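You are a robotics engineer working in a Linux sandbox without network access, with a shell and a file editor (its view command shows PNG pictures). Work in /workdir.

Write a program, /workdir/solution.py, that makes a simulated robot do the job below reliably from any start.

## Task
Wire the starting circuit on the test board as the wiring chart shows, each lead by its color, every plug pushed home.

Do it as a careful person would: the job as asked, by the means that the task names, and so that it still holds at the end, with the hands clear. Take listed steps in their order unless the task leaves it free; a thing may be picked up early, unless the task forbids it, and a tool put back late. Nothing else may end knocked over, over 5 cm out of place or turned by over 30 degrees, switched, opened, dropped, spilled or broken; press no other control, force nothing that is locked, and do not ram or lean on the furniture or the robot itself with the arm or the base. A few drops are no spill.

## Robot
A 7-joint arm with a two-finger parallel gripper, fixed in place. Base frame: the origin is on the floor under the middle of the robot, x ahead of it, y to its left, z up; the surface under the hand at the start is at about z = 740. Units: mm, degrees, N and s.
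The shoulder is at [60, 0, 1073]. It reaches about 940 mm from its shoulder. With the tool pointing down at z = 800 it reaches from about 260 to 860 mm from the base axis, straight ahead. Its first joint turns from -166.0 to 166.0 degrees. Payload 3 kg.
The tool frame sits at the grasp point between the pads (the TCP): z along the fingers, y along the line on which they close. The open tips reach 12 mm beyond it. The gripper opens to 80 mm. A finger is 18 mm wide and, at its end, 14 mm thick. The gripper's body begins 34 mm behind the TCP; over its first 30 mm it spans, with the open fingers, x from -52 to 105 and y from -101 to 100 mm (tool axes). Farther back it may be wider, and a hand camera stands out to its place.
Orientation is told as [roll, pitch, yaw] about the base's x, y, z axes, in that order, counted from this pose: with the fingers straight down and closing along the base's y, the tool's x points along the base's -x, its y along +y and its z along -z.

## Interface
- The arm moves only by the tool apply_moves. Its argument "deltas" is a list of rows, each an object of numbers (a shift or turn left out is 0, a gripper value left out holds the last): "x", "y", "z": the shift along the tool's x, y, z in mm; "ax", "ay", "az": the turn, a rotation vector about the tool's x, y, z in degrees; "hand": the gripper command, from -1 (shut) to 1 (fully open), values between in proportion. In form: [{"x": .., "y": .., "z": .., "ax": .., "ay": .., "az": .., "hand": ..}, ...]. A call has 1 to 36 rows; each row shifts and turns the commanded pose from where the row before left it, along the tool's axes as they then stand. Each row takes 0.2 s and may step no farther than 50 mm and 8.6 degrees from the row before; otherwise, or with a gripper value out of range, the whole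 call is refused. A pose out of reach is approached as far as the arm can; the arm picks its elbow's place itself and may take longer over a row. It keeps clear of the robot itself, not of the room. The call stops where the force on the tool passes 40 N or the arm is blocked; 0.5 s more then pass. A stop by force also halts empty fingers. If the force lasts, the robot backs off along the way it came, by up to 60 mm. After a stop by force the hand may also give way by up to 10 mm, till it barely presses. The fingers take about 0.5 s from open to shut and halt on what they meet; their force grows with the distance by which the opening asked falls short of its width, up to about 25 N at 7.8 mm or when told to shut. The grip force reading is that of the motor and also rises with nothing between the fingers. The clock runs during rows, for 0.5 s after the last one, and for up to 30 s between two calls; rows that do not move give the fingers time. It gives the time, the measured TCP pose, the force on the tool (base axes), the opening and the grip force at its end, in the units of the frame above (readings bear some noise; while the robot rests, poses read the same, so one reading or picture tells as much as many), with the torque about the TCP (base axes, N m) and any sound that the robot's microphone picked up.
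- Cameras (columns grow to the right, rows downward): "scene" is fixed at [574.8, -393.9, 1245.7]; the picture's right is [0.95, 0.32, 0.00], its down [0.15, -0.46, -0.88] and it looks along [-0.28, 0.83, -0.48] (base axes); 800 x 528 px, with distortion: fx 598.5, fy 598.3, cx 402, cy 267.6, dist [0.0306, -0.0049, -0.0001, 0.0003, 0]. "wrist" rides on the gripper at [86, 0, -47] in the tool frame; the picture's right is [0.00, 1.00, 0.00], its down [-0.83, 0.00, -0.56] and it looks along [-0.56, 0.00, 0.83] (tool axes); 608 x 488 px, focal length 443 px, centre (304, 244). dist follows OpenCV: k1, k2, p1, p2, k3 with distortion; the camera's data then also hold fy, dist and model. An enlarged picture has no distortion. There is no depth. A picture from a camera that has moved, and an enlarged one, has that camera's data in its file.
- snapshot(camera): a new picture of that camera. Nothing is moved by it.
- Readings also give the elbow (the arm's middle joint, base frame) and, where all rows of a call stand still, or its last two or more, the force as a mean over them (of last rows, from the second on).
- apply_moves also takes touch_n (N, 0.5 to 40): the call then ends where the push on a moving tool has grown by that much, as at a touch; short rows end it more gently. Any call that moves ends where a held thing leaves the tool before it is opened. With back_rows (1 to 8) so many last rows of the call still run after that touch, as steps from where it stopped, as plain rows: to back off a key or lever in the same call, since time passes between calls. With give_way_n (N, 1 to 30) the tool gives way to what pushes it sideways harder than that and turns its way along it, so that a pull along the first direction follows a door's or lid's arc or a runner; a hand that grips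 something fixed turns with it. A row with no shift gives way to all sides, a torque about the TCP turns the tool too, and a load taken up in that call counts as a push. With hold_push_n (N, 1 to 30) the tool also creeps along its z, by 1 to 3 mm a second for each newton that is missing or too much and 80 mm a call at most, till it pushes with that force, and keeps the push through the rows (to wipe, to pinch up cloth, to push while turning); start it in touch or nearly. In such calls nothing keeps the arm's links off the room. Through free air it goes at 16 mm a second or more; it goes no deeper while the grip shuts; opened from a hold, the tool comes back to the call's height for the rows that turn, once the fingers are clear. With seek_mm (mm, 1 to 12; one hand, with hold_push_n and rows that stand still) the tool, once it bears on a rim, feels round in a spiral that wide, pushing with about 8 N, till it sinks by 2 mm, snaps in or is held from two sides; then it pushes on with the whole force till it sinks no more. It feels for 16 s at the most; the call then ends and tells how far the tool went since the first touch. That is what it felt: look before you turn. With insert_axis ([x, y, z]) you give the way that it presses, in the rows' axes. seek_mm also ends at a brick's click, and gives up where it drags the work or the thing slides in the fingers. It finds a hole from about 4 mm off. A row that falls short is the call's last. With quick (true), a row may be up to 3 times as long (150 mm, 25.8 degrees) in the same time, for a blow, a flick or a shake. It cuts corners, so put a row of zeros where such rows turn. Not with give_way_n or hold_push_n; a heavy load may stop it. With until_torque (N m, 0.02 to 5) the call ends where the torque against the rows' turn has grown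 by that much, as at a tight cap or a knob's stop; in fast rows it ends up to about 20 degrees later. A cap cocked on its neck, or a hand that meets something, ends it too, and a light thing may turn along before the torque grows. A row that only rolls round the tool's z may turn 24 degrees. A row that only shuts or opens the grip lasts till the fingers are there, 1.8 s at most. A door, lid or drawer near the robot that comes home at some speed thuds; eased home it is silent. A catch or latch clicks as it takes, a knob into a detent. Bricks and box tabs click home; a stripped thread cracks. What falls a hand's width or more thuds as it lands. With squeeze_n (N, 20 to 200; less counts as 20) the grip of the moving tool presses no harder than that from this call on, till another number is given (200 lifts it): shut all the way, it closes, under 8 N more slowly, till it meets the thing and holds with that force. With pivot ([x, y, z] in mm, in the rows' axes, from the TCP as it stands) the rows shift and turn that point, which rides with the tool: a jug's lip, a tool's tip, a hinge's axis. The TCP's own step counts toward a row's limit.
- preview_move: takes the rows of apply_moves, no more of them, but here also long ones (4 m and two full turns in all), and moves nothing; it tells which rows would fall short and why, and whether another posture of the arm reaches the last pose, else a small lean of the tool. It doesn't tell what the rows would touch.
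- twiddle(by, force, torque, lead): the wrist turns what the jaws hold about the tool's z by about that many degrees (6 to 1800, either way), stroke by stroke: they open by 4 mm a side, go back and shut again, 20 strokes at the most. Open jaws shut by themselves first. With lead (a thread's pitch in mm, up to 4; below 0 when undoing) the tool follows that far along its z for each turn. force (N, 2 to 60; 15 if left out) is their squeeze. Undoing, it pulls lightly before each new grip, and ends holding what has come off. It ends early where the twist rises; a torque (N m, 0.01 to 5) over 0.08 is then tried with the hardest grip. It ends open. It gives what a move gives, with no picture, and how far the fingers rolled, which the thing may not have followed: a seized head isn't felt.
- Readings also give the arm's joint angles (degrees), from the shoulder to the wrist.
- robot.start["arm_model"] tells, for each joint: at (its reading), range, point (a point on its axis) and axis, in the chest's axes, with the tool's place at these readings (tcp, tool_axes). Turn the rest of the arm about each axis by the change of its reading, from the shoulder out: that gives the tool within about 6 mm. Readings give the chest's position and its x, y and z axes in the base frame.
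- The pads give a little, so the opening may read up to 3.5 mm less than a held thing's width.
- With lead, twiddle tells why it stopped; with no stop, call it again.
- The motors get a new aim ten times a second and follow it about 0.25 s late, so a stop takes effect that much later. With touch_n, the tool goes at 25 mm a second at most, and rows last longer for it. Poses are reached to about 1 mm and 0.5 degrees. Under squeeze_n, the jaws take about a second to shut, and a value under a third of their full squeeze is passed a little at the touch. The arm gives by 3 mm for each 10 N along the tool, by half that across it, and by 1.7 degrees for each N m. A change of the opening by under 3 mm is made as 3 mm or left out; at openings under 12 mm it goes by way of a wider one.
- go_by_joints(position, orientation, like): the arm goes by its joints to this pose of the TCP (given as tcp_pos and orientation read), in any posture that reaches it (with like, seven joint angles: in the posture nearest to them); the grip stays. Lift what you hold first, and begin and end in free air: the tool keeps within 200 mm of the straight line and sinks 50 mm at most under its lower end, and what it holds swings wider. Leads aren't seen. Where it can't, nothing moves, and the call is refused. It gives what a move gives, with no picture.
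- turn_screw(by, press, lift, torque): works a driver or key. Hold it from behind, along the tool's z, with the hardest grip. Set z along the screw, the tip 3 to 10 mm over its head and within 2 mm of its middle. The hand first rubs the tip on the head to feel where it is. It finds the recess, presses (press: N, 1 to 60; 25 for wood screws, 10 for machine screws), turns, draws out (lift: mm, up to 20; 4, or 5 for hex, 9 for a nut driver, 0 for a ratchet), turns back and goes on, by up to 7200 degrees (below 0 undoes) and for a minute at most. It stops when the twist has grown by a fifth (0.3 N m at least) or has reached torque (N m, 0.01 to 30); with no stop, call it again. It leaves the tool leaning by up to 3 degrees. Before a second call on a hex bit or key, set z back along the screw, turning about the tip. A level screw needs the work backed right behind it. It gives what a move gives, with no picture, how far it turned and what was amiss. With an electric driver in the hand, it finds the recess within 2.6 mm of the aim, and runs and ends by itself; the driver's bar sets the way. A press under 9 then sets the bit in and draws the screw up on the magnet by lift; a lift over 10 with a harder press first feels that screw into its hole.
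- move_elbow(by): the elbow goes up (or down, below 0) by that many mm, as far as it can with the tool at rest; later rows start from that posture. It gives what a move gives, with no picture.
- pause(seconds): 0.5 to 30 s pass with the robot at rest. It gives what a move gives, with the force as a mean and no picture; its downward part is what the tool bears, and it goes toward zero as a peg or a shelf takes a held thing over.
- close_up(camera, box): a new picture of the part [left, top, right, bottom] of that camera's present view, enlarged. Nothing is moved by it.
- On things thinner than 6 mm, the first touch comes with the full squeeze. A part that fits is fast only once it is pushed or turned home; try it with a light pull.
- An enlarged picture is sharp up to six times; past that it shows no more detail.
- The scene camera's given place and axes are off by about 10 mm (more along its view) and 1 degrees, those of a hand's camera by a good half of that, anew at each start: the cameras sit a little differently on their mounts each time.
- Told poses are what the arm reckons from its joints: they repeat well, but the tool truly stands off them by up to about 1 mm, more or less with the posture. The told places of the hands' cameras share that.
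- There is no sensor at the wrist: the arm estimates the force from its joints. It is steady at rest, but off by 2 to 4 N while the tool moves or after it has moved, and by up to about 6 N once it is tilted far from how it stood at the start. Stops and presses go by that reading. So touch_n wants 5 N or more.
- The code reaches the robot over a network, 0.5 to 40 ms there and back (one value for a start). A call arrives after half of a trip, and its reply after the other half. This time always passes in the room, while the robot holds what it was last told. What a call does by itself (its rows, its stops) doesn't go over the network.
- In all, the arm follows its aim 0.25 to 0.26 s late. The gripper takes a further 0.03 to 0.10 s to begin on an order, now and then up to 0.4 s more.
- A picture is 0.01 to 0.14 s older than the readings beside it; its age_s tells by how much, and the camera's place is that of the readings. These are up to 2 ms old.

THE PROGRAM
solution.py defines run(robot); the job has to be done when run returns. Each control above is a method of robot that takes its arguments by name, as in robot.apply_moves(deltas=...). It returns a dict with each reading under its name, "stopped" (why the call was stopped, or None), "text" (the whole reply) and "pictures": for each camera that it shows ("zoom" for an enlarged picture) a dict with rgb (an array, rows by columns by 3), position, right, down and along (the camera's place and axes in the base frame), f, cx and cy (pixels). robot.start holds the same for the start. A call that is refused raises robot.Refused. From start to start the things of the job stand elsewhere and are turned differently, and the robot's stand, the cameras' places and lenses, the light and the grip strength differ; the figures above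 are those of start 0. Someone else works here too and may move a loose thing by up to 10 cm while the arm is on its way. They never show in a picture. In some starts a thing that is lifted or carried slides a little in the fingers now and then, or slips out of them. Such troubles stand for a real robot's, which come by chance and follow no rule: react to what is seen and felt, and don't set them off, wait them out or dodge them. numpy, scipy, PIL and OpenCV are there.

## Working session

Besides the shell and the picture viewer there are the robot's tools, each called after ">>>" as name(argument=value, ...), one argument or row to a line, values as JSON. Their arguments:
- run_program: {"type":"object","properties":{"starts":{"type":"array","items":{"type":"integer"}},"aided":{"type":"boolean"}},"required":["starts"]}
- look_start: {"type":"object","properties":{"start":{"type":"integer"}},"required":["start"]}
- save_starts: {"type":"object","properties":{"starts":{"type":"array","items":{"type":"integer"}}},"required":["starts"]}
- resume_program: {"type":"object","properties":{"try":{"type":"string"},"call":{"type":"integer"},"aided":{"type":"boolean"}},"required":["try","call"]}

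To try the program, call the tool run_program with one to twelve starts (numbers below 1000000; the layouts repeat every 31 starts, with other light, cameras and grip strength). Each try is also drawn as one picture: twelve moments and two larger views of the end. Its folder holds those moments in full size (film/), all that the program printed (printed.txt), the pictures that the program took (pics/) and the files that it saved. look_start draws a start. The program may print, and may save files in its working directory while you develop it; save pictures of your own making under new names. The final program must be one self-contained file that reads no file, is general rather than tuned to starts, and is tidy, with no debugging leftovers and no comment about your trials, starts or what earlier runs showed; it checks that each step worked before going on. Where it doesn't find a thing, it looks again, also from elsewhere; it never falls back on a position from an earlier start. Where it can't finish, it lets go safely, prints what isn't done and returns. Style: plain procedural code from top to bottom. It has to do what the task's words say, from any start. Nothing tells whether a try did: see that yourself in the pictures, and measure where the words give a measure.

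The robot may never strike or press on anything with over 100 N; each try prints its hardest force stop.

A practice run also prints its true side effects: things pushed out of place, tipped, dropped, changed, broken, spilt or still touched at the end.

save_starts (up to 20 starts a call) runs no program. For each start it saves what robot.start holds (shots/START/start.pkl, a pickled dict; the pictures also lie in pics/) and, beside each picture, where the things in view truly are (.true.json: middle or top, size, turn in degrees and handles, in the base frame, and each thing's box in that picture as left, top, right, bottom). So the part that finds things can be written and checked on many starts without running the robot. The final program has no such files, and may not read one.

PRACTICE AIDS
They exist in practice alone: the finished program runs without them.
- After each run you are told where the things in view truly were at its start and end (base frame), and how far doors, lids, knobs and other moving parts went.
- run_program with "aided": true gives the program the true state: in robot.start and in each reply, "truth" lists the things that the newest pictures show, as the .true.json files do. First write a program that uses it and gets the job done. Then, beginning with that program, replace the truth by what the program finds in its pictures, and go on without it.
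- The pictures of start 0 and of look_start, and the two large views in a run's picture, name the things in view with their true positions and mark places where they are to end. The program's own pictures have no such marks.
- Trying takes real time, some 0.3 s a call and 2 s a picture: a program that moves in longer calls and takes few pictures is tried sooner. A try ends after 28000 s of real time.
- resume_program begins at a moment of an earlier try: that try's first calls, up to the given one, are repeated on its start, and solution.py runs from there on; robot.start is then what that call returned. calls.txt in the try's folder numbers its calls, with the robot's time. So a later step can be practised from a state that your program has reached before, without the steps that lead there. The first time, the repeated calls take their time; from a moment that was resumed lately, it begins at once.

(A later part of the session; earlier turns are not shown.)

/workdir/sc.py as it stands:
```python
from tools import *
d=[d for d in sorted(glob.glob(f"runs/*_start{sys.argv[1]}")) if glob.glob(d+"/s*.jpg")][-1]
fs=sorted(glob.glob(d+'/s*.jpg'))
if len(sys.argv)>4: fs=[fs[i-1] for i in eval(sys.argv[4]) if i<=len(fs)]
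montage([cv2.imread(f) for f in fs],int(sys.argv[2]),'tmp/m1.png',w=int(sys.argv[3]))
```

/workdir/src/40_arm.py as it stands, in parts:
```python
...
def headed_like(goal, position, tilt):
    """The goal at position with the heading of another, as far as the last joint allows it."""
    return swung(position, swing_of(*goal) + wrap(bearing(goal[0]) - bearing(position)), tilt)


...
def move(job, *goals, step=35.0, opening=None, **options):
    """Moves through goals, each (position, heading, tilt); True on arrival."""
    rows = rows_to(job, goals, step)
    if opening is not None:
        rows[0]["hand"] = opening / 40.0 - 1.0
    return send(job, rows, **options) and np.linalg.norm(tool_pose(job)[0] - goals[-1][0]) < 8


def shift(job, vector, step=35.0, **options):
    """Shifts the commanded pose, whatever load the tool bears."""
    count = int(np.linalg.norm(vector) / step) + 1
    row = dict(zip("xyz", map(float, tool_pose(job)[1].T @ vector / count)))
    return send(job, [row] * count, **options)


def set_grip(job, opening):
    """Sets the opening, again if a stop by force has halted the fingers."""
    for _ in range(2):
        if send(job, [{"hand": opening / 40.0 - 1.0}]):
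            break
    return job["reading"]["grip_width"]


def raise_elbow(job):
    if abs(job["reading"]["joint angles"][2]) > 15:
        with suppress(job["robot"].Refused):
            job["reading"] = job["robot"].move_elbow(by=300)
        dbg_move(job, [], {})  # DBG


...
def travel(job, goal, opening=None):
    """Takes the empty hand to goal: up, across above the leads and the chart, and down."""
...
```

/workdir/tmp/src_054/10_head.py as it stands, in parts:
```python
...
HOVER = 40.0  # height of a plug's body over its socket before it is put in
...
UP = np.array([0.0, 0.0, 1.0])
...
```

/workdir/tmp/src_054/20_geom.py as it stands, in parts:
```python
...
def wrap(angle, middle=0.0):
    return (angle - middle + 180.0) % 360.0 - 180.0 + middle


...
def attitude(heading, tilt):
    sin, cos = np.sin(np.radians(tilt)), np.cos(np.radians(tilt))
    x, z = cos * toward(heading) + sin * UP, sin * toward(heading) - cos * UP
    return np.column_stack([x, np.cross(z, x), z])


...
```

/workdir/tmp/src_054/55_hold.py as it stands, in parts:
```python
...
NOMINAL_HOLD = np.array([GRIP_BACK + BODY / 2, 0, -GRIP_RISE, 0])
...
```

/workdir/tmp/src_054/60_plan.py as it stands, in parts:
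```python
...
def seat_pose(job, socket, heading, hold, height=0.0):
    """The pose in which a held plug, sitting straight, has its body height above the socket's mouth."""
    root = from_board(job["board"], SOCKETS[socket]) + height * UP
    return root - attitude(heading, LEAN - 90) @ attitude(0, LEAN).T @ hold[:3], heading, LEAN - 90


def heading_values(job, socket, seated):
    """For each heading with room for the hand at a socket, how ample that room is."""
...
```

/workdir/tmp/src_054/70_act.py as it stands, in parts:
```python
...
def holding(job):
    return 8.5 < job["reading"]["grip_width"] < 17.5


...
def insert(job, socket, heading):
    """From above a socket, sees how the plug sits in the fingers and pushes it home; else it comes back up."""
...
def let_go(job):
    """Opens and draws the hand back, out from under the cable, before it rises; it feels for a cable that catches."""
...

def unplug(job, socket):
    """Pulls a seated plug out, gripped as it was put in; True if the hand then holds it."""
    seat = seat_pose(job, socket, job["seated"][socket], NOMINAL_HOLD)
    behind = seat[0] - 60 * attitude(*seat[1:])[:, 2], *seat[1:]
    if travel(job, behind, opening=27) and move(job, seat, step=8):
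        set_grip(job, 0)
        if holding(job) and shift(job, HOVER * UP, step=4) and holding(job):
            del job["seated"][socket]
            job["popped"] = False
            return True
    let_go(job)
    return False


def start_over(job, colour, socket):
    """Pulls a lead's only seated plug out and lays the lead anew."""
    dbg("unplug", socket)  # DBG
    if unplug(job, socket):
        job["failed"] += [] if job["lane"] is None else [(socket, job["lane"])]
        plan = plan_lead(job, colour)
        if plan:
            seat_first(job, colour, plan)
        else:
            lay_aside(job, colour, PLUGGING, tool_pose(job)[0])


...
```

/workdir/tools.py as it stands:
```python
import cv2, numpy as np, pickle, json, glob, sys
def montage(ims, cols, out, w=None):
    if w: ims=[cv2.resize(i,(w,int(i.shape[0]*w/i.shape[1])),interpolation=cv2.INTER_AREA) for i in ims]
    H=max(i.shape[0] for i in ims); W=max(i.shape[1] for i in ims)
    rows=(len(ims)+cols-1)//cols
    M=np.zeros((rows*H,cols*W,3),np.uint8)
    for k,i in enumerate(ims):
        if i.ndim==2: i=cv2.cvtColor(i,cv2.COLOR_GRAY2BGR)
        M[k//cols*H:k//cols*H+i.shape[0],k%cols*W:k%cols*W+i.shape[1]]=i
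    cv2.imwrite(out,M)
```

>>> run_program(
  starts=[62,63,64,65,66,67],
)

```text
start 62: the program ran to its end; ended at 2239 s after 1452 calls; force stops 0; side effects: none; picture: runs/060_start62/film.png
truly, at the start (base frame, mm): red jumper lead middle [216.0, 677.0, 743.0]; red bullet plug middle [90.0, 661.0, 746.0], turned -73.0 degrees; red bullet plug middle [103.0, 619.0, 746.0], turned -73.0 degrees; white jumper lead middle [599.0, 184.0, 743.0]; white bullet plug middle [499.0, 105.0, 746.0], turned -42.0 degrees; white bullet plug middle [532.0, 76.0, 746.0], turned -42.0 degrees; yellow jumper lead middle [178.0, 534.0, 743.0]; yellow bullet plug middle [61.0, 489.0, 746.0], turned -63.0 degrees; yellow bullet plug middle [81.0, 450.0, 746.0], turned -63.0 degrees; green jumper lead middle [90.0, 575.0, 743.0]; green bullet plug middle [-38.0, 577.0, 746.0], turned -81.0 degrees; green bullet plug middle [-31.0, 534.0, 746.0], turned -81.0 degrees; black jumper lead middle [534.0, 309.0, 743.0]; black bullet plug middle [447.0, 214.0, 746.0], turned -28.0 degrees; black bullet plug middle [486.0, 193.0, 746.0], turned -28.0 degrees; wiring chart middle [547.0, 558.0, 873.0], turned -43.0 degrees
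truly, at the end (base frame, mm): red jumper lead middle [212.0, 531.0, 810.0]; red bullet plug middle [207.0, 452.0, 790.0], turned -80.0 degrees; red bullet plug middle [283.0, 503.0, 813.0], turned 90.0 degrees; white jumper lead middle [476.0, 300.0, 773.0]; white bullet plug middle [621.0, 328.0, 746.0], turned -168.0 degrees; white bullet plug middle [366.0, 293.0, 791.0], turned 70.0 degrees; yellow jumper lead middle [302.0, 296.0, 820.0]; yellow bullet plug middle [395.0, 264.0, 791.0], turned 95.0 degrees; yellow bullet plug middle [287.0, 373.0, 791.0], turned -50.0 degrees; green jumper lead middle [356.0, 292.0, 817.0]; green bullet plug middle [403.0, 383.0, 797.0], turned 16.0 degrees; green bullet plug middle [316.0, 343.0, 791.0], turned 150.0 degrees; black jumper lead middle [331.0, 381.0, 833.0]; black bullet plug middle [313.0, 474.0, 813.0], turned 20.0 degrees; black bullet plug middle [433.0, 354.0, 797.0], turned 110.0 degrees; wiring chart middle [547.0, 558.0, 873.0], turned -43.0 degrees
Not done. Empty sockets: KEY S
Plugs that may not be home: none

start 63: the program ran to its end; ended at 1522 s after 970 calls; force stops 0; side effects: none; picture: runs/060_start63/film.png
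truly, at the start (base frame, mm): red jumper lead middle [425.0, -129.0, 743.0]; red bullet plug middle [351.0, -25.0, 746.0], turned -135.0 degrees; red bullet plug middle [320.0, -56.0, 746.0], turned -135.0 degrees; white jumper lead middle [159.0, -682.0, 743.0]; white bullet plug middle [110.0, -564.0, 746.0], turned -148.0 degrees; white bullet plug middle [73.0, -588.0, 746.0], turned -148.0 degrees; yellow jumper lead middle [389.0, -221.0, 787.0]; yellow bullet plug middle [332.0, -123.0, 746.0], turned -139.0 degrees; yellow bullet plug middle [299.0, -152.0, 746.0], turned -139.0 degrees; green jumper lead middle [789.0, -41.0, 743.0]; green bullet plug middle [667.0, -5.0, 746.0], turned -97.0 degrees; green bullet plug middle [662.0, -48.0, 746.0], turned -97.0 degrees; black jumper lead middle [82.0, -471.0, 743.0]; black bullet plug middle [68.0, -344.0, 746.0], turned -164.0 degrees; black bullet plug middle [26.0, -357.0, 746.0], turned -164.0 degrees; wiring chart middle [516.0, -564.0, 873.0], turned -151.0 degrees
truly, at the end (base frame, mm): red jumper lead middle [334.0, -255.0, 871.0]; red bullet plug middle [433.0, -283.0, 812.0], turned -135.0 degrees; red bullet plug middle [381.0, -207.0, 791.0], turned 64.0 degrees; white jumper lead middle [307.0, -329.0, 811.0]; white bullet plug middle [351.0, -237.0, 791.0], turned -110.0 degrees; white bullet plug middle [223.0, -366.0, 791.0], turned 165.0 degrees; yellow jumper lead middle [235.0, -339.0, 807.0]; yellow bullet plug middle [302.0, -286.0, 791.0], turned 129.0 degrees; yellow bullet plug middle [193.0, -395.0, 791.0], turned 166.0 degrees; green jumper lead middle [256.0, -386.0, 808.0]; green bullet plug middle [313.0, -403.0, 797.0], turned -135.0 degrees; green bullet plug middle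 [272.0, -316.0, 791.0], turned -34.0 degrees; black jumper lead middle [299.0, -334.0, 854.0]; black bullet plug middle [403.0, -313.0, 813.0], turned -30.0 degrees; black bullet plug middle [283.0, -433.0, 797.0], turned 59.0 degrees; wiring chart middle [516.0, -564.0, 873.0], turned -151.0 degrees
All five leads are wired and every plug is home.

start 64: the program ran to its end; ended at 1526 s after 1115 calls; force stops 0; side effects: none; picture: runs/060_start64/film.png
truly, at the start (base frame, mm): red jumper lead middle [197.0, 455.0, 751.0]; red bullet plug middle [84.0, 403.0, 746.0], turned -57.0 degrees; red bullet plug middle [108.0, 366.0, 746.0], turned -57.0 degrees; white jumper lead middle [644.0, 136.0, 743.0]; white bullet plug middle [545.0, 55.0, 746.0], turned -41.0 degrees; white bullet plug middle [579.0, 26.0, 746.0], turned -41.0 degrees; yellow jumper lead middle [230.0, 599.0, 743.0]; yellow bullet plug middle [151.0, 498.0, 746.0], turned -28.0 degrees; yellow bullet plug middle [190.0, 477.0, 746.0], turned -28.0 degrees; green jumper lead middle [61.0, 634.0, 743.0]; green bullet plug middle [-31.0, 545.0, 746.0], turned -36.0 degrees; green bullet plug middle [4.0, 519.0, 746.0], turned -36.0 degrees; black jumper lead middle [653.0, 272.0, 743.0]; black bullet plug middle [553.0, 193.0, 746.0], turned -42.0 degrees; black bullet plug middle [586.0, 163.0, 746.0], turned -42.0 degrees
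truly, at the end (base frame, mm): red jumper lead middle [283.0, 374.0, 825.0]; red bullet plug middle [243.0, 417.0, 791.0], turned 155.0 degrees; red bullet plug middle [318.0, 468.0, 813.0], turned -140.0 degrees; white jumper lead middle [314.0, 302.0, 806.0]; white bullet plug middle [401.0, 258.0, 791.0], turned -24.0 degrees; white bullet plug middle [272.0, 387.0, 791.0], turned -90.0 degrees; yellow jumper lead middle [339.0, 254.0, 810.0]; yellow bullet plug middle [431.0, 228.0, 791.0], turned 95.0 degrees; yellow bullet plug middle [322.0, 337.0, 791.0], turned -49.0 degrees; green jumper lead middle [375.0, 269.0, 806.0]; green bullet plug middle [438.0, 348.0, 797.0], turned 82.0 degrees; green bullet plug middle [351.0, 308.0, 791.0], turned 55.0 degrees; black jumper lead middle [437.0, 382.0, 821.0]; black bullet plug middle [348.0, 439.0, 813.0], turned -31.0 degrees; black bullet plug middle [468.0, 318.0, 797.0], turned -9.0 degrees; wiring chart middle [552.0, 548.0, 873.0], turned -53.0 degrees
All five leads are wired and every plug is home.

start 65: the program ran to its end; ended at 1528 s after 1020 calls; force stops 0; side effects: none; picture: runs/060_start65/film.png
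truly, at the start (base frame, mm): red jumper lead middle [127.0, 642.0, 743.0]; red bullet plug middle [22.0, 569.0, 746.0], turned -45.0 degrees; red bullet plug middle [53.0, 538.0, 746.0], turned -45.0 degrees; white jumper lead middle [549.0, 168.0, 743.0]; white bullet plug middle [430.0, 121.0, 746.0], turned -59.0 degrees; white bullet plug middle [453.0, 84.0, 746.0], turned -59.0 degrees; yellow jumper lead middle [231.0, 586.0, 743.0]; yellow bullet plug middle [113.0, 537.0, 746.0], turned -58.0 degrees; yellow bullet plug middle [136.0, 500.0, 746.0], turned -58.0 degrees; green jumper lead middle [201.0, 737.0, 743.0]; green bullet plug middle [79.0, 709.0, 746.0], turned -73.0 degrees; green bullet plug middle [92.0, 667.0, 746.0], turned -73.0 degrees; black jumper lead middle [443.0, 225.0, 743.0]; black bullet plug middle [340.0, 215.0, 746.0], turned -10.0 degrees; black bullet plug middle [384.0, 207.0, 746.0], turned -10.0 degrees; wiring chart middle [497.0, 669.0, 873.0], turned -46.0 degrees
truly, at the end (base frame, mm): red jumper lead middle [281.0, 445.0, 883.0]; red bullet plug middle [318.0, 539.0, 813.0], turned -75.0 degrees; red bullet plug middle [243.0, 487.0, 791.0], turned 155.0 degrees; white jumper lead middle [303.0, 354.0, 803.0]; white bullet plug middle [401.0, 329.0, 791.0], turned -25.0 degrees; white bullet plug middle [272.0, 457.0, 791.0], turned 180.0 degrees; yellow jumper lead middle [333.0, 346.0, 806.0]; yellow bullet plug middle [431.0, 299.0, 791.0], turned -9.0 degrees; yellow bullet plug middle [322.0, 408.0, 791.0], turned -140.0 degrees; green jumper lead middle [383.0, 351.0, 830.0]; green bullet plug middle [351.0, 378.0, 790.0], turned -35.0 degrees; green bullet plug middle [438.0, 419.0, 797.0], turned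 -80.0 degrees; black jumper lead middle [435.0, 434.0, 817.0]; black bullet plug middle [468.0, 389.0, 797.0], turned 105.0 degrees; black bullet plug middle [348.0, 509.0, 813.0], turned -74.0 degrees; wiring chart middle [497.0, 669.0, 873.0], turned -46.0 degrees
All five leads are wired and every plug is home.

start 66: the program ran to its end; ended at 1205 s after 783 calls; force stops 0; side effects: none; picture: runs/060_start66/film.png
truly, at the start (base frame, mm): red jumper lead middle [271.0, 618.0, 743.0]; red bullet plug middle [204.0, 509.0, 746.0], turned -21.0 degrees; red bullet plug middle [246.0, 494.0, 746.0], turned -24.0 degrees; white jumper lead middle [802.0, 85.0, 743.0]; white bullet plug middle [682.0, 41.0, 746.0], turned -60.0 degrees; white bullet plug middle [705.0, 3.0, 746.0], turned -60.0 degrees; yellow jumper lead middle [243.0, 491.0, 743.0]; yellow bullet plug middle [170.0, 387.0, 746.0], turned -25.0 degrees; yellow bullet plug middle [210.0, 368.0, 746.0], turned -25.0 degrees; green jumper lead middle [90.0, 573.0, 743.0]; green bullet plug middle [17.0, 469.0, 746.0], turned -25.0 degrees; green bullet plug middle [57.0, 450.0, 746.0], turned -25.0 degrees; black jumper lead middle [715.0, 205.0, 743.0]; black bullet plug middle [600.0, 150.0, 746.0], turned -54.0 degrees; black bullet plug middle [626.0, 114.0, 746.0], turned -54.0 degrees
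truly, at the end (base frame, mm): red jumper lead middle [355.0, 305.0, 836.0]; red bullet plug middle [389.0, 397.0, 813.0], turned 45.0 degrees; red bullet plug middle [313.0, 346.0, 791.0], turned -100.0 degrees; white jumper lead middle [462.0, 309.0, 821.0]; white bullet plug middle [343.0, 316.0, 791.0], turned -1.0 degrees; white bullet plug middle [472.0, 188.0, 791.0], turned -24.0 degrees; yellow jumper lead middle [402.0, 184.0, 797.0]; yellow bullet plug middle [501.0, 158.0, 791.0], turned -25.0 degrees; yellow bullet plug middle [392.0, 267.0, 791.0], turned -140.0 degrees; green jumper lead middle [504.0, 202.0, 833.0]; green bullet plug middle [509.0, 277.0, 797.0], turned 17.0 degrees; green bullet plug middle [422.0, 237.0, 791.0], turned -126.0 degrees; black jumper lead middle [440.0, 265.0, 852.0]; black bullet plug middle [419.0, 368.0, 813.0], turned 60.0 degrees; black bullet plug middle [539.0, 248.0, 797.0], turned 144.0 degrees; wiring chart middle [620.0, 525.0, 873.0], turned -54.0 degrees
All five leads are wired and every plug is home.

start 67: the program ran to its end; ended at 1128 s after 756 calls; force stops 0; side effects: none; picture: runs/060_start67/film.png
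truly, at the start (base frame, mm): red jumper lead middle [382.0, -164.0, 760.0]; red bullet plug middle [352.0, -43.0, 746.0], turned -153.0 degrees; red bullet plug middle [312.0, -63.0, 746.0], turned -153.0 degrees; white jumper lead middle [43.0, -593.0, 743.0]; white bullet plug middle [-10.0, -477.0, 746.0], turned -145.0 degrees; white bullet plug middle [-46.0, -502.0, 746.0], turned -145.0 degrees; yellow jumper lead middle [490.0, -199.0, 743.0]; yellow bullet plug middle [459.0, -78.0, 746.0], turned -160.0 degrees; yellow bullet plug middle [417.0, -93.0, 746.0], turned -160.0 degrees; green jumper lead middle [630.0, -176.0, 743.0]; green bullet plug middle [616.0, -49.0, 746.0], turned -164.0 degrees; green bullet plug middle [574.0, -61.0, 746.0], turned -164.0 degrees; black jumper lead middle [162.0, -473.0, 743.0]; black bullet plug middle [99.0, -362.0, 746.0], turned -140.0 degrees; black bullet plug middle [65.0, -390.0, 746.0], turned -140.0 degrees
truly, at the end (base frame, mm): red jumper lead middle [352.0, -226.0, 895.0]; red bullet plug middle [433.0, -283.0, 813.0], turned -50.0 degrees; red bullet plug middle [381.0, -207.0, 791.0], turned 64.0 degrees; white jumper lead middle [291.0, -293.0, 810.0]; white bullet plug middle [223.0, -366.0, 791.0], turned -115.0 degrees; white bullet plug middle [351.0, -237.0, 791.0], turned 180.0 degrees; yellow jumper lead middle [222.0, -299.0, 800.0]; yellow bullet plug middle [193.0, -395.0, 791.0], turned -104.0 degrees; yellow bullet plug middle [302.0, -286.0, 791.0], turned 130.0 degrees; green jumper lead middle [232.0, -348.0, 808.0]; green bullet plug middle [272.0, -316.0, 791.0], turned -35.0 degrees; green bullet plug middle [312.0, -403.0, 797.0], turned 70.0 degrees; black jumper lead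 middle [340.0, -346.0, 811.0]; black bullet plug middle [283.0, -433.0, 797.0], turned 10.0 degrees; black bullet plug middle [403.0, -313.0, 813.0], turned -30.0 degrees; wiring chart middle [558.0, -492.0, 873.0], turned -144.0 degrees
All five leads are wired and every plug is home.
```

```bash
cd /workdir; python res.py 060; grep -E "INJECTED" runs/060*/log.txt | cut -c1-130; grep -v -E "^   (mv|pic|zoom|plug|step)" runs/060_start62/log.txt | cut -c1-150 | grep -n -E "wire white|plan|shift|unplug|aside|dropped|snag|hook|close|take" | head -90
```

```text
 62  W[lost] W!+0 Ws Ws W[lost] W0NU W0NU W0NU W0NU W0NU W0NU[pop]!+1 Ws G..!+1 G!+0 Y!+1 Y!+1 R..!+1 R!+0 BA Bjr+0 B.!+0 WNU WNU WNU WNU WNU WNU WNU WNU WNU WNU WNU WNU WNU WNU WNU WNU WNU WNU WNU WNU WNU WNU WNU WNU C Not done. Empty sockets: KEY S
Plugs that may not be home: none
 63  W!+1 W!+1 GA G!+1 GNU[pop][lost] GA G!+1 Gs G..!+0 YA Y!+0 Y[lost] Y0NU[pop]..!+1 Y[F][snag][F][snag][F][snag] Y[F] Y!+1 R!+1 R!+2 B!+1 B!+0 C OK
 64  W!+0 W.jr+0 G[lost] GA G!+0 Gs[F] G!+0 Y!+1 Y[lost] Ys? Ys? Y0NU[pop]!+0 Y.!+0 R!+0 R..!+0 B........A B..!+0 Bs B...jr+0 C(0.2) C OK
 65  W!+0 W!+1 GA[lost] GcA GcA GcA GA[lost] GA G!+1 G!+1 YA Y!+0 Y!+1 R!+0 R!+0 BA B!+0 Bs Bs Bs[F] BNU[pop]!+0 Bs Bs Bs B!+0 C OK
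 66  WA W!+1 W!+0 G[lost] G[lost] GA G!+1 G!+0[F][hook] Y..!+0 Ys Y!+1[F][hook] RA R!+1 R!+0 B!+0 B!+0 C OK
 67  W!+0 W!+2 G!+1 G!+1 YA Y!+0 Y.!+0 R!+2 R!+0 BA B[lost] BA[lost] BA B!+0 B....!+0 C OK
runs/060_start62/log.txt:   mv t=121.2 n=29 [116.5, -48.1, 167.2] sw 34 tilt -38 F [0.6, -2.9, -2.9] w 0.0 [47, -5, -3, 155, 108, 
runs/060_start62/log.txt:   mv t=300.6 n=7 [-97.4, -37.7, 171.8] sw 206 tilt -29 F [0.9, -2.1, 0.0] w 0.0 [45, 17, 26, 121, -15, 7
runs/060_start63/log.txt:   mv t=394.4 n=17 [50.0, 86.2, 250.7] sw 192 tilt -8 F [-0.6, 1.3, 0.3] w 0.0 [-55, 4, -1, 124, -3, 59, 
runs/060_start63/log.txt:   mv t=812.4 n=7 [-19.9, -34.8, 181.7] sw 174 tilt -29 F [0.5, 0.3, 0.5] w 0.0 [-73, 3, 23, 137, -1, 69,
runs/060_start64/log.txt:   mv t=274.4 n=14 [-166.0, -85.8, 440.4] sw 40 tilt 0 F [-0.3, 0.7, 0.4] w 0.0 [87, -24, -12, 126, -5, 7
runs/060_start64/log.txt:   mv t=625.6 n=11 [50.1, -39.9, 293.6] sw 152 tilt -0 F [1.1, 0.4, -0.6] w 0.0 [43, -18, -1, 144, 0, 54,
runs/060_start65/log.txt:   mv t=253.0 n=14 [-404.6, -95.1, 440.2] sw -1 tilt 0 F [-0.4, 0.7, -0.3] w 0.0 [81, 16, 16, 81, -4, 83,
runs/060_start65/log.txt:   mv t=482.7 n=14 [243.0, 33.8, 439.6] sw 161 tilt -0 F [-0.7, 0.3, 1.4] w 0.0 [27, 2, 2, 100, 0, 78, -1
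runs/060_start66/log.txt:   mv t=323.6 n=7 [241.1, -53.5, 439.4] sw 164 tilt -0 F [-0.4, 1.5, -3.0] w 0.0 [17, -8, -8, 112, -1, 76
runs/060_start66/log.txt:   mv t=367.9 n=34 [82.4, 92.3, 153.9] sw 168 tilt -33 F [0.8, -1.6, -2.2] w 0.0 [24, 37, 5, 89, 4, 86, -
runs/060_start67/log.txt:   mv t=808.1 n=14 [305.6, -94.3, 440.5] sw 11 tilt 0 F [-0.5, 0.6, 0.2] w 0.0 [-82, -14, -9, 118, -3, 76
runs/060_start67/log.txt:   mv t=835.2 n=10 [448.3, -87.6, 440.0] sw -49 tilt 0 F [-0.6, 0.2, 0.1] w 0.0 [-82, 7, -21, 94, 3, 80, 
11:== wire white ['BRAKE IN', 'KEY S'] [0, 0] t 91.5
12:   close 0.59 [318.39, -77.8, 6.44] -86.78 rise -0.31
13:plan BRAKE IN -65.0 25.0
15:   scene 1 dropped
16:== wire white ['BRAKE IN', 'KEY S'] [0, 0] t 127.9
17:   close 0.61 [321.87, 75.99, 5.94] 6.22 rise -0.31
18:plan BRAKE IN -65.0 25.0
25:== wire white ['KEY S'] [0] t 192.2
26:shift ([302.0, 75.0, 6.0], -65, (0, 0), [315.0, 60.0, 6.0], 0)
27:   close 0.62 [301.49, 74.38, 6.25] -66.34 rise -1.72
28:== wire white ['KEY S'] [0] t 226.1
29:shift ([317.0, 71.0, 6.0], -49, (0, 0), [345.0, 45.0, 6.0], -15)
30:   close 0.62 [316.16, 71.14, 6.25] -50.47 rise -1.72
31:== wire white ['KEY S'] [0] t 255.6
32:   close 0.58 [348.24, 46.83, 6.62] -41.66 rise -0.78
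33:plan KEY S 135.0 12.28
34:   scene 3 dropped
35:== wire white ['KEY S'] [] t 365.7
36:shift None
37:unplug BRAKE IN
38:== wire white ['KEY S'] [] t 444.7
39:shift None
40:unplug BRAKE IN
41:== wire white ['KEY S'] [] t 524.6
42:shift None
43:unplug BRAKE IN
44:== wire white ['KEY S'] [] t 604.6
45:shift None
46:unplug BRAKE IN
47:== wire white ['KEY S'] [] t 685.1
48:shift None
49:unplug BRAKE IN
50:== wire white ['KEY S'] [] t 768.1
51:shift None
52:unplug BRAKE IN
53:plan BRAKE IN -65.0 25.0
60:== wire white ['KEY S'] [0] t 828.1
61:shift ([312.0, 72.0, 6.0], -68, (0, 0), [360.0, 15.0, 6.0], -30)
62:   close 0.63 [311.74, 71.72, 6.88] -69.16 rise -1.41
64:   close 0.8 [-355.55, -150.76, 6.06] -125.72 rise 0.16
65:plan BLADE OUT 105.0 -20.0
75:   close 0.78 [233.11, -130.46, 6.25] -8.59 rise 0.47
76:plan SOLENOID COIL 60.0 15.35
84:   close 0.83 [-261.43, -116.72, 6.31] -107.91 rise -0.94
85:plan BRAKE OUT 50.0 -20.0
93:   close 0.8 [374.89, -125.41, 5.5] 1.34 rise -0.78
94:plan BLADE IN 85.0 15.35
102:   close 0.79 [-321.95, 4.56, 6.12] -117.72 rise 0.47
103:plan BATTERY + 45.0 -145.0
113:   close 0.77 [-326.09, -75.33, 5.88] -144.47 rise 0.16
114:plan KEY B -35.0 15.39
122:   close 0.52 [245.4, -24.69, 5.94] -73.09 rise -0.31
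123:aside (0, 0) ([270.0, -45.0, 6.0], -180)
125:   close 0.5 [266.83, -43.72, 7.38] 168.16 rise -5.62
126:plan SOLENOID GND 65.0 -25.0
135:   close 0.51 [328.92, -50.72, 3.06] -15.72 rise 6.09
136:plan BATTERY - 65.0 15.33
144:== wire white ['KEY S'] [0] t 1544.2
145:shift None
146:unplug BRAKE IN
147:== wire white ['KEY S'] [0] t 1572.3
148:shift None
149:unplug BRAKE IN
150:== wire white ['KEY S'] [0] t 1599.5
151:shift None
152:unplug BRAKE IN
153:== wire white ['KEY S'] [0] t 1627.3
154:shift None
155:unplug BRAKE IN
156:== wire white ['KEY S'] [0] t 1654.5
157:shift None
158:unplug BRAKE IN
159:== wire white ['KEY S'] [0] t 1681.3
160:shift None
161:unplug BRAKE IN
162:== wire white ['KEY S'] [0] t 1708.2
163:shift None
164:unplug BRAKE IN
165:== wire white ['KEY S'] [0] t 1735.3
166:shift None
167:unplug BRAKE IN
168:== wire white ['KEY S'] [0] t 1762.2
169:shift None
170:unplug BRAKE IN
171:== wire white ['KEY S'] [0] t 1789.1
172:shift None
173:unplug BRAKE IN
174:== wire white ['KEY S'] [0] t 1815.5
175:shift None
176:unplug BRAKE IN
```

```bash
cd /workdir && grep -v -E "^   (pic|zoom|step)" runs/060_start62/log.txt | awk '/^unplug/{c++} c==1||c==6||c==7' | cut -c1-190 | grep -v "^   plug" | awk '/^unplug/{n=0} n++<13' ; grep -E "scene" runs/060_start62/log.txt | head -8; python sc.py 62 2 800 "[3,4,6,$(ls runs/060_start62/s*.jpg | wc -l)]"
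```

```text
unplug BRAKE IN
   mv t=366.8 n=1 [540.8, -43.0, 365.3] sw 47 tilt 30 F [1.1, -0.5, 0.5] w 79.5 [27, 33, -32, 72, -6, 100, -49]  
   mv t=367.9 n=0 [540.7, -42.8, 365.3] sw 47 tilt 30 F [0.0, -0.4, 1.1] w 79.5 [18, 31, -20, 72, -11, 101, -46]  
   mv t=371.3 n=13 [111.6, -88.9, 245.0] sw 35 tilt -41 F [0.6, -1.8, -1.9] w 26.7 [75, -36, -35, 174, 41, 0, -73]  
   mv t=373.1 n=4 [112.1, -89.2, 108.7] sw 35 tilt -41 F [1.7, -2.3, -0.3] w 26.7 [135, -39, -113, 173, 0, -33, -61]  
   mv t=373.8 n=8 [111.1, -88.7, 108.6] sw 35 tilt -41 F [1.6, -1.5, -1.3] w 26.7 [134, -40, -112, 172, 3, -33, -65]  
   mv t=375.1 n=1 [111.3, -88.7, 108.7] sw 35 tilt -41 F [1.5, -1.8, -1.2] w 22.8 [134, -40, -112, 172, 3, -33, -65]  
   mv t=382.1 n=16 [127.7, -124.7, 256.1] sw 38 tilt -23 F [1.3, -2.5, -2.3] w 22.8 [96, -25, -57, 142, 164, -33, -200]  
   mv t=382.9 n=1 [128.1, -124.8, 256.3] sw 38 tilt -23 F [0.7, -1.8, -1.8] w 22.8 [96, -25, -57, 142, 164, -33, -200]  
   mv t=383.7 n=0 [127.7, -124.5, 256.3] sw 38 tilt -23 F [0.2, -1.4, -1.5] w 22.8 [96, -25, -57, 142, 164, -33, -200]  
   mv t=384.4 n=4 [127.7, -124.5, 256.3] sw 38 tilt -23 F [0.3, -1.5, -1.5] w 22.8 [96, -25, -57, 142, 164, -33, -200]  
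   mv t=391.4 n=1 [-329.7, -42.5, 366.1] sw -38 tilt 30 F [-0.1, 0.0, 0.6] w 22.8 [85, 23, -4, 81, 19, 101, 36]  
   mv t=392.6 n=1 [-330.1, -42.5, 365.6] sw -38 tilt 30 F [-0.2, -0.6, 0.4] w 80.1 [85, 23, -4, 81, 19, 101, 36]  
unplug BRAKE IN
   mv t=769.2 n=1 [540.4, -42.7, 365.5] sw 47 tilt 30 F [0.4, -0.1, -0.9] w 80.1 [5, 29, 0, 71, -19, 102, -41]  
   mv t=772.4 n=13 [112.4, -89.7, 243.2] sw 35 tilt -41 F [2.2, -3.0, -2.9] w 26.4 [58, -30, -14, 169, 76, 10, -98]  
   mv t=773.7 n=4 [111.6, -88.4, 107.8] sw 35 tilt -41 F [1.1, -3.3, -1.6] w 26.4 [60, 1, -20, 159, 128, 26, -155]  
   mv t=775.8 n=8 [95.5, -53.9, 63.1] sw 32 tilt -41 F [1.5, -2.5, 0.3] w 26.4 [61, 14, -18, 151, 136, 31, -158]  
   mv t=776.7 n=1 [94.5, -54.4, 62.9] sw 32 tilt -41 F [-1.0, -2.0, 0.1] w 11.4 [61, 14, -18, 151, 136, 31, -158]  
   mv t=779.5 n=11 [95.8, -54.7, 102.9] sw 32 tilt -41 F [1.1, -1.4, -3.2] w 11.4 [61, 6, -18, 153, 131, 25, -153] pop 
plan BRAKE IN -65.0 25.0
   mv t=784.7 n=17 [109.3, -84.9, 440.8] sw 32 tilt -0 F [1.1, -1.7, -1.7] w 11.4 [26, -32, 12, 133, 6, 78, -33]  
way []
   mv t=788.0 n=14 [393.0, 19.1, 437.4] sw 59 tilt 0 F [0.3, -1.3, -0.8] w 11.4 [15, 3, -2, 99, 0, 78, -58]  
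   mv t=796.4 n=29 [94.9, -52.7, 147.3] sw 32 tilt -41 F [1.7, -3.2, -2.2] w 11.4 [45, -2, 0, 155, 122, 19, -143]  
high 0.9700000286102295 [19.14, 0.7, -9.5, -2.0]
unplug BRAKE IN
   mv t=1546.5 n=1 [329.7, -42.3, 365.7] sw 32 tilt 30 F [1.2, -1.2, 0.8] w 80.1 [37, 7, -18, 103, -11, 98, -25]  
   mv t=1547.3 n=0 [329.7, -42.3, 365.7] sw 32 tilt 30 F [1.3, -1.2, 0.9] w 80.1 [37, 7, -18, 103, -11, 98, -25]  
   mv t=1550.6 n=12 [111.3, -88.7, 245.7] sw 35 tilt -41 F [0.7, -2.4, -0.4] w 27.0 [75, -36, -34, 174, 47, 0, -77]  
   mv t=1552.5 n=4 [110.5, -89.5, 109.4] sw 35 tilt -41 F [1.0, -2.4, -1.5] w 27.0 [136, -37, -116, 173, -4, -33, -57]  
   mv t=1553.2 n=8 [110.7, -89.6, 109.3] sw 35 tilt -41 F [1.0, -2.5, -1.4] w 27.0 [136, -37, -116, 173, -4, -33, -58]  
   mv t=1554.0 n=1 [110.7, -89.6, 109.3] sw 35 tilt -41 F [0.9, -2.4, -1.6] w 23.1 [136, -37, -116, 173, -4, -33, -58]  
   mv t=1561.4 n=16 [128.2, -125.1, 256.3] sw 38 tilt -23 F [0.0, -2.1, -1.4] w 23.1 [96, -25, -57, 142, 163, -33, -199]  
   mv t=1562.1 n=1 [128.2, -125.2, 256.2] sw 38 tilt -23 F [0.2, -1.9, -1.3] w 23.1 [96, -25, -57, 142, 163, -33, -199]  
   mv t=1562.9 n=0 [128.2, -125.2, 256.2] sw 38 tilt -23 F [-0.1, -2.0, -1.4] w 23.1 [96, -25, -57, 142, 163, -33, -199]  
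   mv t=1563.7 n=4 [127.5, -124.7, 258.1] sw 38 tilt -23 F [0.0, -2.5, -1.6] w 23.1 [96, -25, -57, 142, 163, -33, -199]  
   mv t=1569.4 n=1 [330.4, -43.0, 365.3] sw 32 tilt 31 F [-0.6, -2.4, 0.4] w 23.1 [19, 7, 2, 103, -13, 98, -23]  
   mv t=1570.6 n=1 [329.6, -41.7, 366.2] sw 32 tilt 30 F [0.5, -0.9, 0.3] w 79.8 [19, 6, 1, 103, -12, 98, -24]  
   scene 1 dropped
   scene 2 hover BRAKE IN
   scene 3 dropped
   scene 4 hover BRAKE IN
   scene 5 hover BLADE OUT
   scene 6 hover SOLENOID COIL
   scene 7 done
   scene 8 hover BRAKE OUT
```

View /workdir/tmp/m1.png

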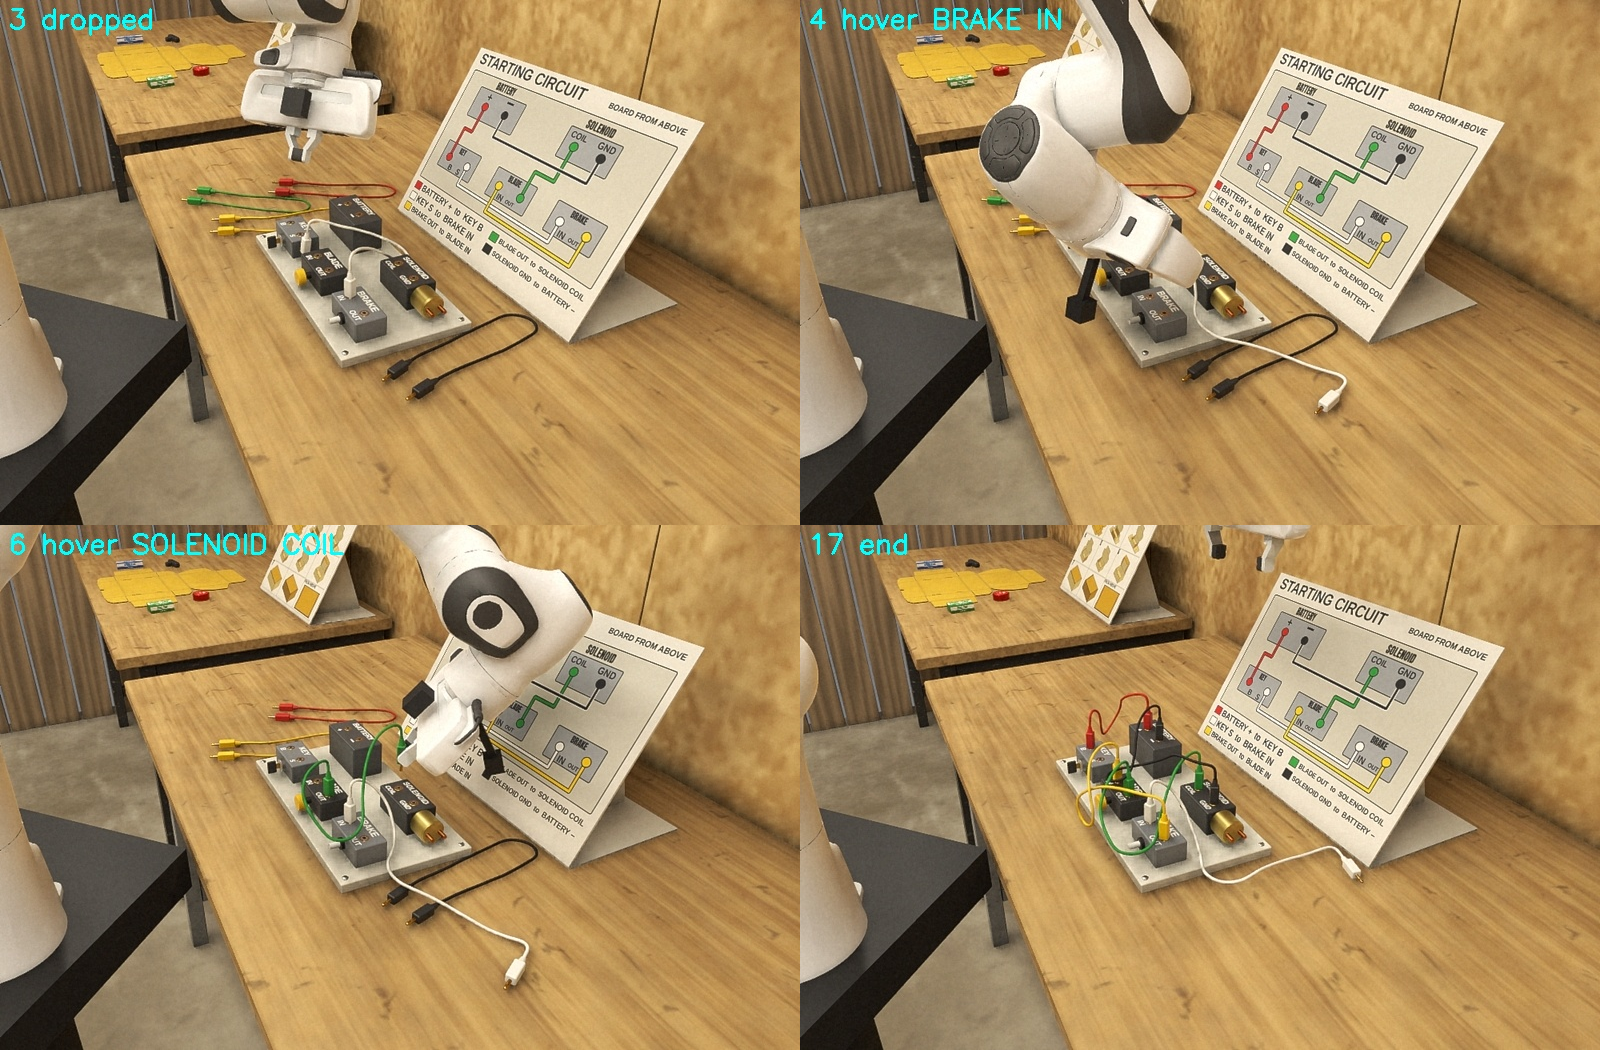

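```bash
cd /workdir && python - <<'E'
import sys; sys.path.insert(0,'.')
from ed import *
f='src/70_act.py'
s=open(f).read()
i,j=s.index('def unplug('),s.index('def start_over(')
s=s[:i]+'''def unplug(job, socket):
    """Pulls a seated plug out, gripped as for plugging in; True if the hand then holds it."""
    values, before = heading_values(job, socket, job["seated"]), job["seated"][socket]
    heading = max(values, key=lambda heading: values[heading] - 0.05 * abs(wrap(heading - before)), default=before)
    seat = seat_pose(job, socket, heading, NOMINAL_HOLD)
    behind = seat[0] - 60 * attitude(*seat[1:])[:, 2], *seat[1:]
    if travel(job, headed_like(seat, seat[0] + 200 * UP, -10), opening=27):
        raise_elbow(job)
        if move(job, behind, step=15) and move(job, seat, step=8):
            set_grip(job, 0)
            if holding(job) and shift(job, HOVER * UP, step=4) and holding(job):
                del job["seated"][socket]
                job["popped"] = False
                return True
    job["balked"].append((socket, heading))
    let_go(job)
    return False


'''+s[j:]
open(f,'w').write(s)
E
awk '$2>1540 && $2<1548' runs/060_start62/calls.txt; grep -B12 -m1 "t 1544.2" runs/060_start62/log.txt | grep pic; python mkres.py runs/060_start62 $(grep -B12 -m1 "t 1544.2" runs/060_start62/log.txt | grep pic | tail -1 | awk '{print $2}') 'wire(job, "white"); dbg(check_board(job))'
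```

```text
1018 1542.5 s apply_moves
1019 1543.2 s apply_moves
1020 1544.2 s pause
1021 1544.2 s snapshot
1022 1546.5 s apply_moves
1023 1547.3 s move_elbow
   pic 126
   pic 127
```

>>> resume_program(
  try="060_start62",
  call=1021,
)

```text
start 62: the program ran to its end; ended at 1808 s after 287 calls; force stops 0; side effects: none; picture: runs/061_start62/film.png
truly, at the start (base frame, mm): red jumper lead middle [216.0, 677.0, 743.0]; red bullet plug middle [90.0, 661.0, 746.0], turned -73.0 degrees; red bullet plug middle [103.0, 619.0, 746.0], turned -73.0 degrees; white jumper lead middle [599.0, 184.0, 743.0]; white bullet plug middle [499.0, 105.0, 746.0], turned -42.0 degrees; white bullet plug middle [532.0, 76.0, 746.0], turned -42.0 degrees; yellow jumper lead middle [178.0, 534.0, 743.0]; yellow bullet plug middle [61.0, 489.0, 746.0], turned -63.0 degrees; yellow bullet plug middle [81.0, 450.0, 746.0], turned -63.0 degrees; green jumper lead middle [90.0, 575.0, 743.0]; green bullet plug middle [-38.0, 577.0, 746.0], turned -81.0 degrees; green bullet plug middle [-31.0, 534.0, 746.0], turned -81.0 degrees; black jumper lead middle [534.0, 309.0, 743.0]; black bullet plug middle [447.0, 214.0, 746.0], turned -28.0 degrees; black bullet plug middle [486.0, 193.0, 746.0], turned -28.0 degrees; wiring chart middle [547.0, 558.0, 873.0], turned -43.0 degrees
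truly, at the end (base frame, mm): red jumper lead middle [212.0, 531.0, 810.0]; red bullet plug middle [207.0, 452.0, 790.0], turned -80.0 degrees; red bullet plug middle [283.0, 503.0, 813.0], turned 90.0 degrees; white jumper lead middle [478.0, 265.0, 774.0]; white bullet plug middle [605.0, 200.0, 746.0], turned 140.0 degrees; white bullet plug middle [366.0, 293.0, 791.0], turned 65.0 degrees; yellow jumper lead middle [257.0, 318.0, 799.0]; yellow bullet plug middle [314.0, 286.0, 774.0], turned 88.0 degrees; yellow bullet plug middle [286.0, 373.0, 791.0], turned -50.0 degrees; green jumper lead middle [352.0, 296.0, 811.0]; green bullet plug middle [403.0, 383.0, 797.0], turned 17.0 degrees; green bullet plug middle [316.0, 343.0, 791.0], turned 150.0 degrees; black jumper lead middle [331.0, 381.0, 833.0]; black bullet plug middle [313.0, 474.0, 813.0], turned 20.0 degrees; black bullet plug middle [433.0, 354.0, 797.0], turned 110.0 degrees; wiring chart middle [547.0, 558.0, 873.0], turned -43.0 degrees
```

```bash
cd /workdir && python res.py 061; grep -v -E "^   (pic|zoom|step|plug)" runs/061_start62/log.txt | cut -c1-170 | grep -A14 -m2 "^unplug"; python sc.py 65 3 600 "list(range(1,4))+[13,14,15]"; grep -v -E "^   (mv|pic|zoom|plug|step)" runs/060_start65/log.txt | cut -c1-150 | grep -E "wire (green|black)|shift|aside|cable|dropped|plan" | head -70
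```

```text
 62  WNU[pop][pop][thud]!+0 C(None) C(0.3) C 
unplug BRAKE IN
   mv t=1562.0 n=1 [329.0, -42.7, 365.5] sw 32 tilt 30 F [-0.5, -1.7, 1.6] w 80.1 [36, 7, -17, 103, -11, 97, -25]  
   mv t=1562.8 n=0 [329.0, -42.7, 365.5] sw 32 tilt 30 F [-0.5, -1.9, 1.5] w 80.1 [36, 7, -17, 103, -11, 97, -25]  
   mv t=1565.1 n=8 [94.0, -54.4, 263.2] sw 27 tilt -10 F [1.2, -1.7, -1.1] w 27.0 [54, -22, -12, 155, -1, 38, -22]  
   mv t=1565.8 n=1 [94.5, -53.7, 262.0] sw 27 tilt -10 F [1.4, -1.9, 0.0] w 27.0 [54, -22, -12, 155, -1, 37, -22]  
   mv t=1569.4 n=11 [108.1, -90.1, 107.6] sw 29 tilt -41 F [0.3, -3.4, -1.2] w 27.0 [50, 1, -10, 159, 138, 24, -159]  
   mv t=1571.6 n=8 [94.1, -55.6, 62.7] sw 27 tilt -41 F [-0.6, -3.9, -0.5] w 26.7 [52, 14, -9, 151, 144, 28, -163]  
   mv t=1572.5 n=1 [94.1, -55.1, 63.1] sw 27 tilt -41 F [-0.1, -3.5, 0.4] w 11.4 [51, 14, -9, 151, 144, 28, -163]  
   mv t=1575.2 n=11 [94.3, -54.6, 102.0] sw 27 tilt -41 F [0.7, -4.9, -5.3] w 11.4 [51, 6, -8, 152, 139, 23, -157] pop 
plan BRAKE IN -70.0 25.0
   mv t=1581.4 n=17 [103.9, -85.3, 440.6] sw 27 tilt 0 F [1.4, -1.7, -1.7] w 11.4 [23, -33, 15, 133, 8, 79, -29] pop, thud 
way []
   mv t=1584.8 n=14 [386.8, 16.0, 441.0] sw 53 tilt 0 F [0.4, -2.9, 0.3] w 11.4 [11, 2, 2, 100, 0, 78, -52]  
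   mv t=1593.2 n=29 [94.5, -53.8, 146.9] sw 27 tilt -41 F [0.8, -2.5, -0.4] w 11.4 [44, -2, 2, 154, 131, 17, -147]  
high 1.0 [20.1, 0.9, -9.5, 2.0]
plan BRAKE IN -70.0 20.0
plan KEY S 135.0 12.28
== wire green ['BLADE OUT', 'SOLENOID COIL'] [0, 96] t 227.3
aside (0, 0) ([-375.0, 105.0, 6.0], 60)
   scene 4 dropped
== wire green ['BLADE OUT', 'SOLENOID COIL'] [33, 160] t 273.5
cable 0.99 [-3.58, 704.86, 748.56, 331.88, 0.0] (0, 0)
aside (0, 0) ([255.0, 0.0, 6.0], 165)
== wire green ['BLADE OUT', 'SOLENOID COIL'] [131, 221] t 325.7
cable 0.99 [544.72, 248.42, 750.35, 114.75, 0.0] (0, 0)
aside (0, 0) ([225.0, 30.0, 6.0], 165)
== wire green ['BLADE OUT', 'SOLENOID COIL'] [66] t 409.8
cable 0.99 [549.91, 277.56, 758.03, 123.75, 0.0] (0, 0)
aside (0, 0) ([255.0, 60.0, 6.0], 165)
== wire green ['BLADE OUT', 'SOLENOID COIL'] [0, 0] t 455.7
aside (0, 0) ([255.0, 120.0, 6.0], 165)
   scene 5 dropped
== wire green ['BLADE OUT', 'SOLENOID COIL'] [0, 24] t 503.8
aside (0, 0) ([285.0, 30.0, 6.0], 150)
== wire green ['BLADE OUT', 'SOLENOID COIL'] [0, 0] t 553.9
plan SOLENOID COIL 55.0 -10.0
== wire green ['BLADE OUT'] [0] t 628.0
plan BLADE OUT 100.0 12.89
aside (0, 0) ([-390.0, 120.0, 6.0], 60)
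plan BRAKE OUT -55.0 45.0
plan BLADE IN 85.0 15.35
plan KEY B 110.0 -160.0
plan BATTERY + 60.0 15.36
== wire black ['SOLENOID GND', 'BATTERY -'] [0, 0] t 1057.8
aside (0, 0) ([225.0, -120.0, 6.0], -165)
== wire black ['SOLENOID GND', 'BATTERY -'] [0, 0] t 1104.6
plan SOLENOID GND 60.0 -25.0
== wire black ['BATTERY -'] [0] t 1176.9
shift ([243.0, 31.0, 6.0], -104, (0, 0), [270.0, 15.0, 6.0], -105)
== wire black ['BATTERY -'] [0] t 1204.5
shift ([259.0, 18.0, 6.0], -87, (0, 0), [300.0, 0.0, 6.0], -75)
== wire black ['BATTERY -'] [0] t 1232.1
shift ([236.0, 31.0, 6.0], -81, (0, 0), [300.0, -45.0, 6.0], -75)
== wire black ['BATTERY -'] [0] t 1259.1
shift None
plan SOLENOID GND 60.0 0.0
== wire black ['BATTERY -'] [0] t 1328.1
shift ([247.0, 94.0, 6.0], -53, (0, 0), [330.0, 30.0, 6.0], -45)
== wire black ['BATTERY -'] [0] t 1356.2
shift ([253.0, 53.0, 6.0], -56, (0, 0), [330.0, 0.0, 6.0], -60)
== wire black ['BATTERY -'] [0] t 1383.8
shift ([264.0, 28.0, 6.0], -71, (0, 0), [330.0, -30.0, 6.0], -60)
== wire black ['BATTERY -'] [0] t 1410.9
plan BATTERY - 60.0 15.36
```

```bash
cd /workdir; cat src/*.py > solution.py; rm -rf tmp/src_062; cp -r src tmp/src_062
```

```text
(no output)
```

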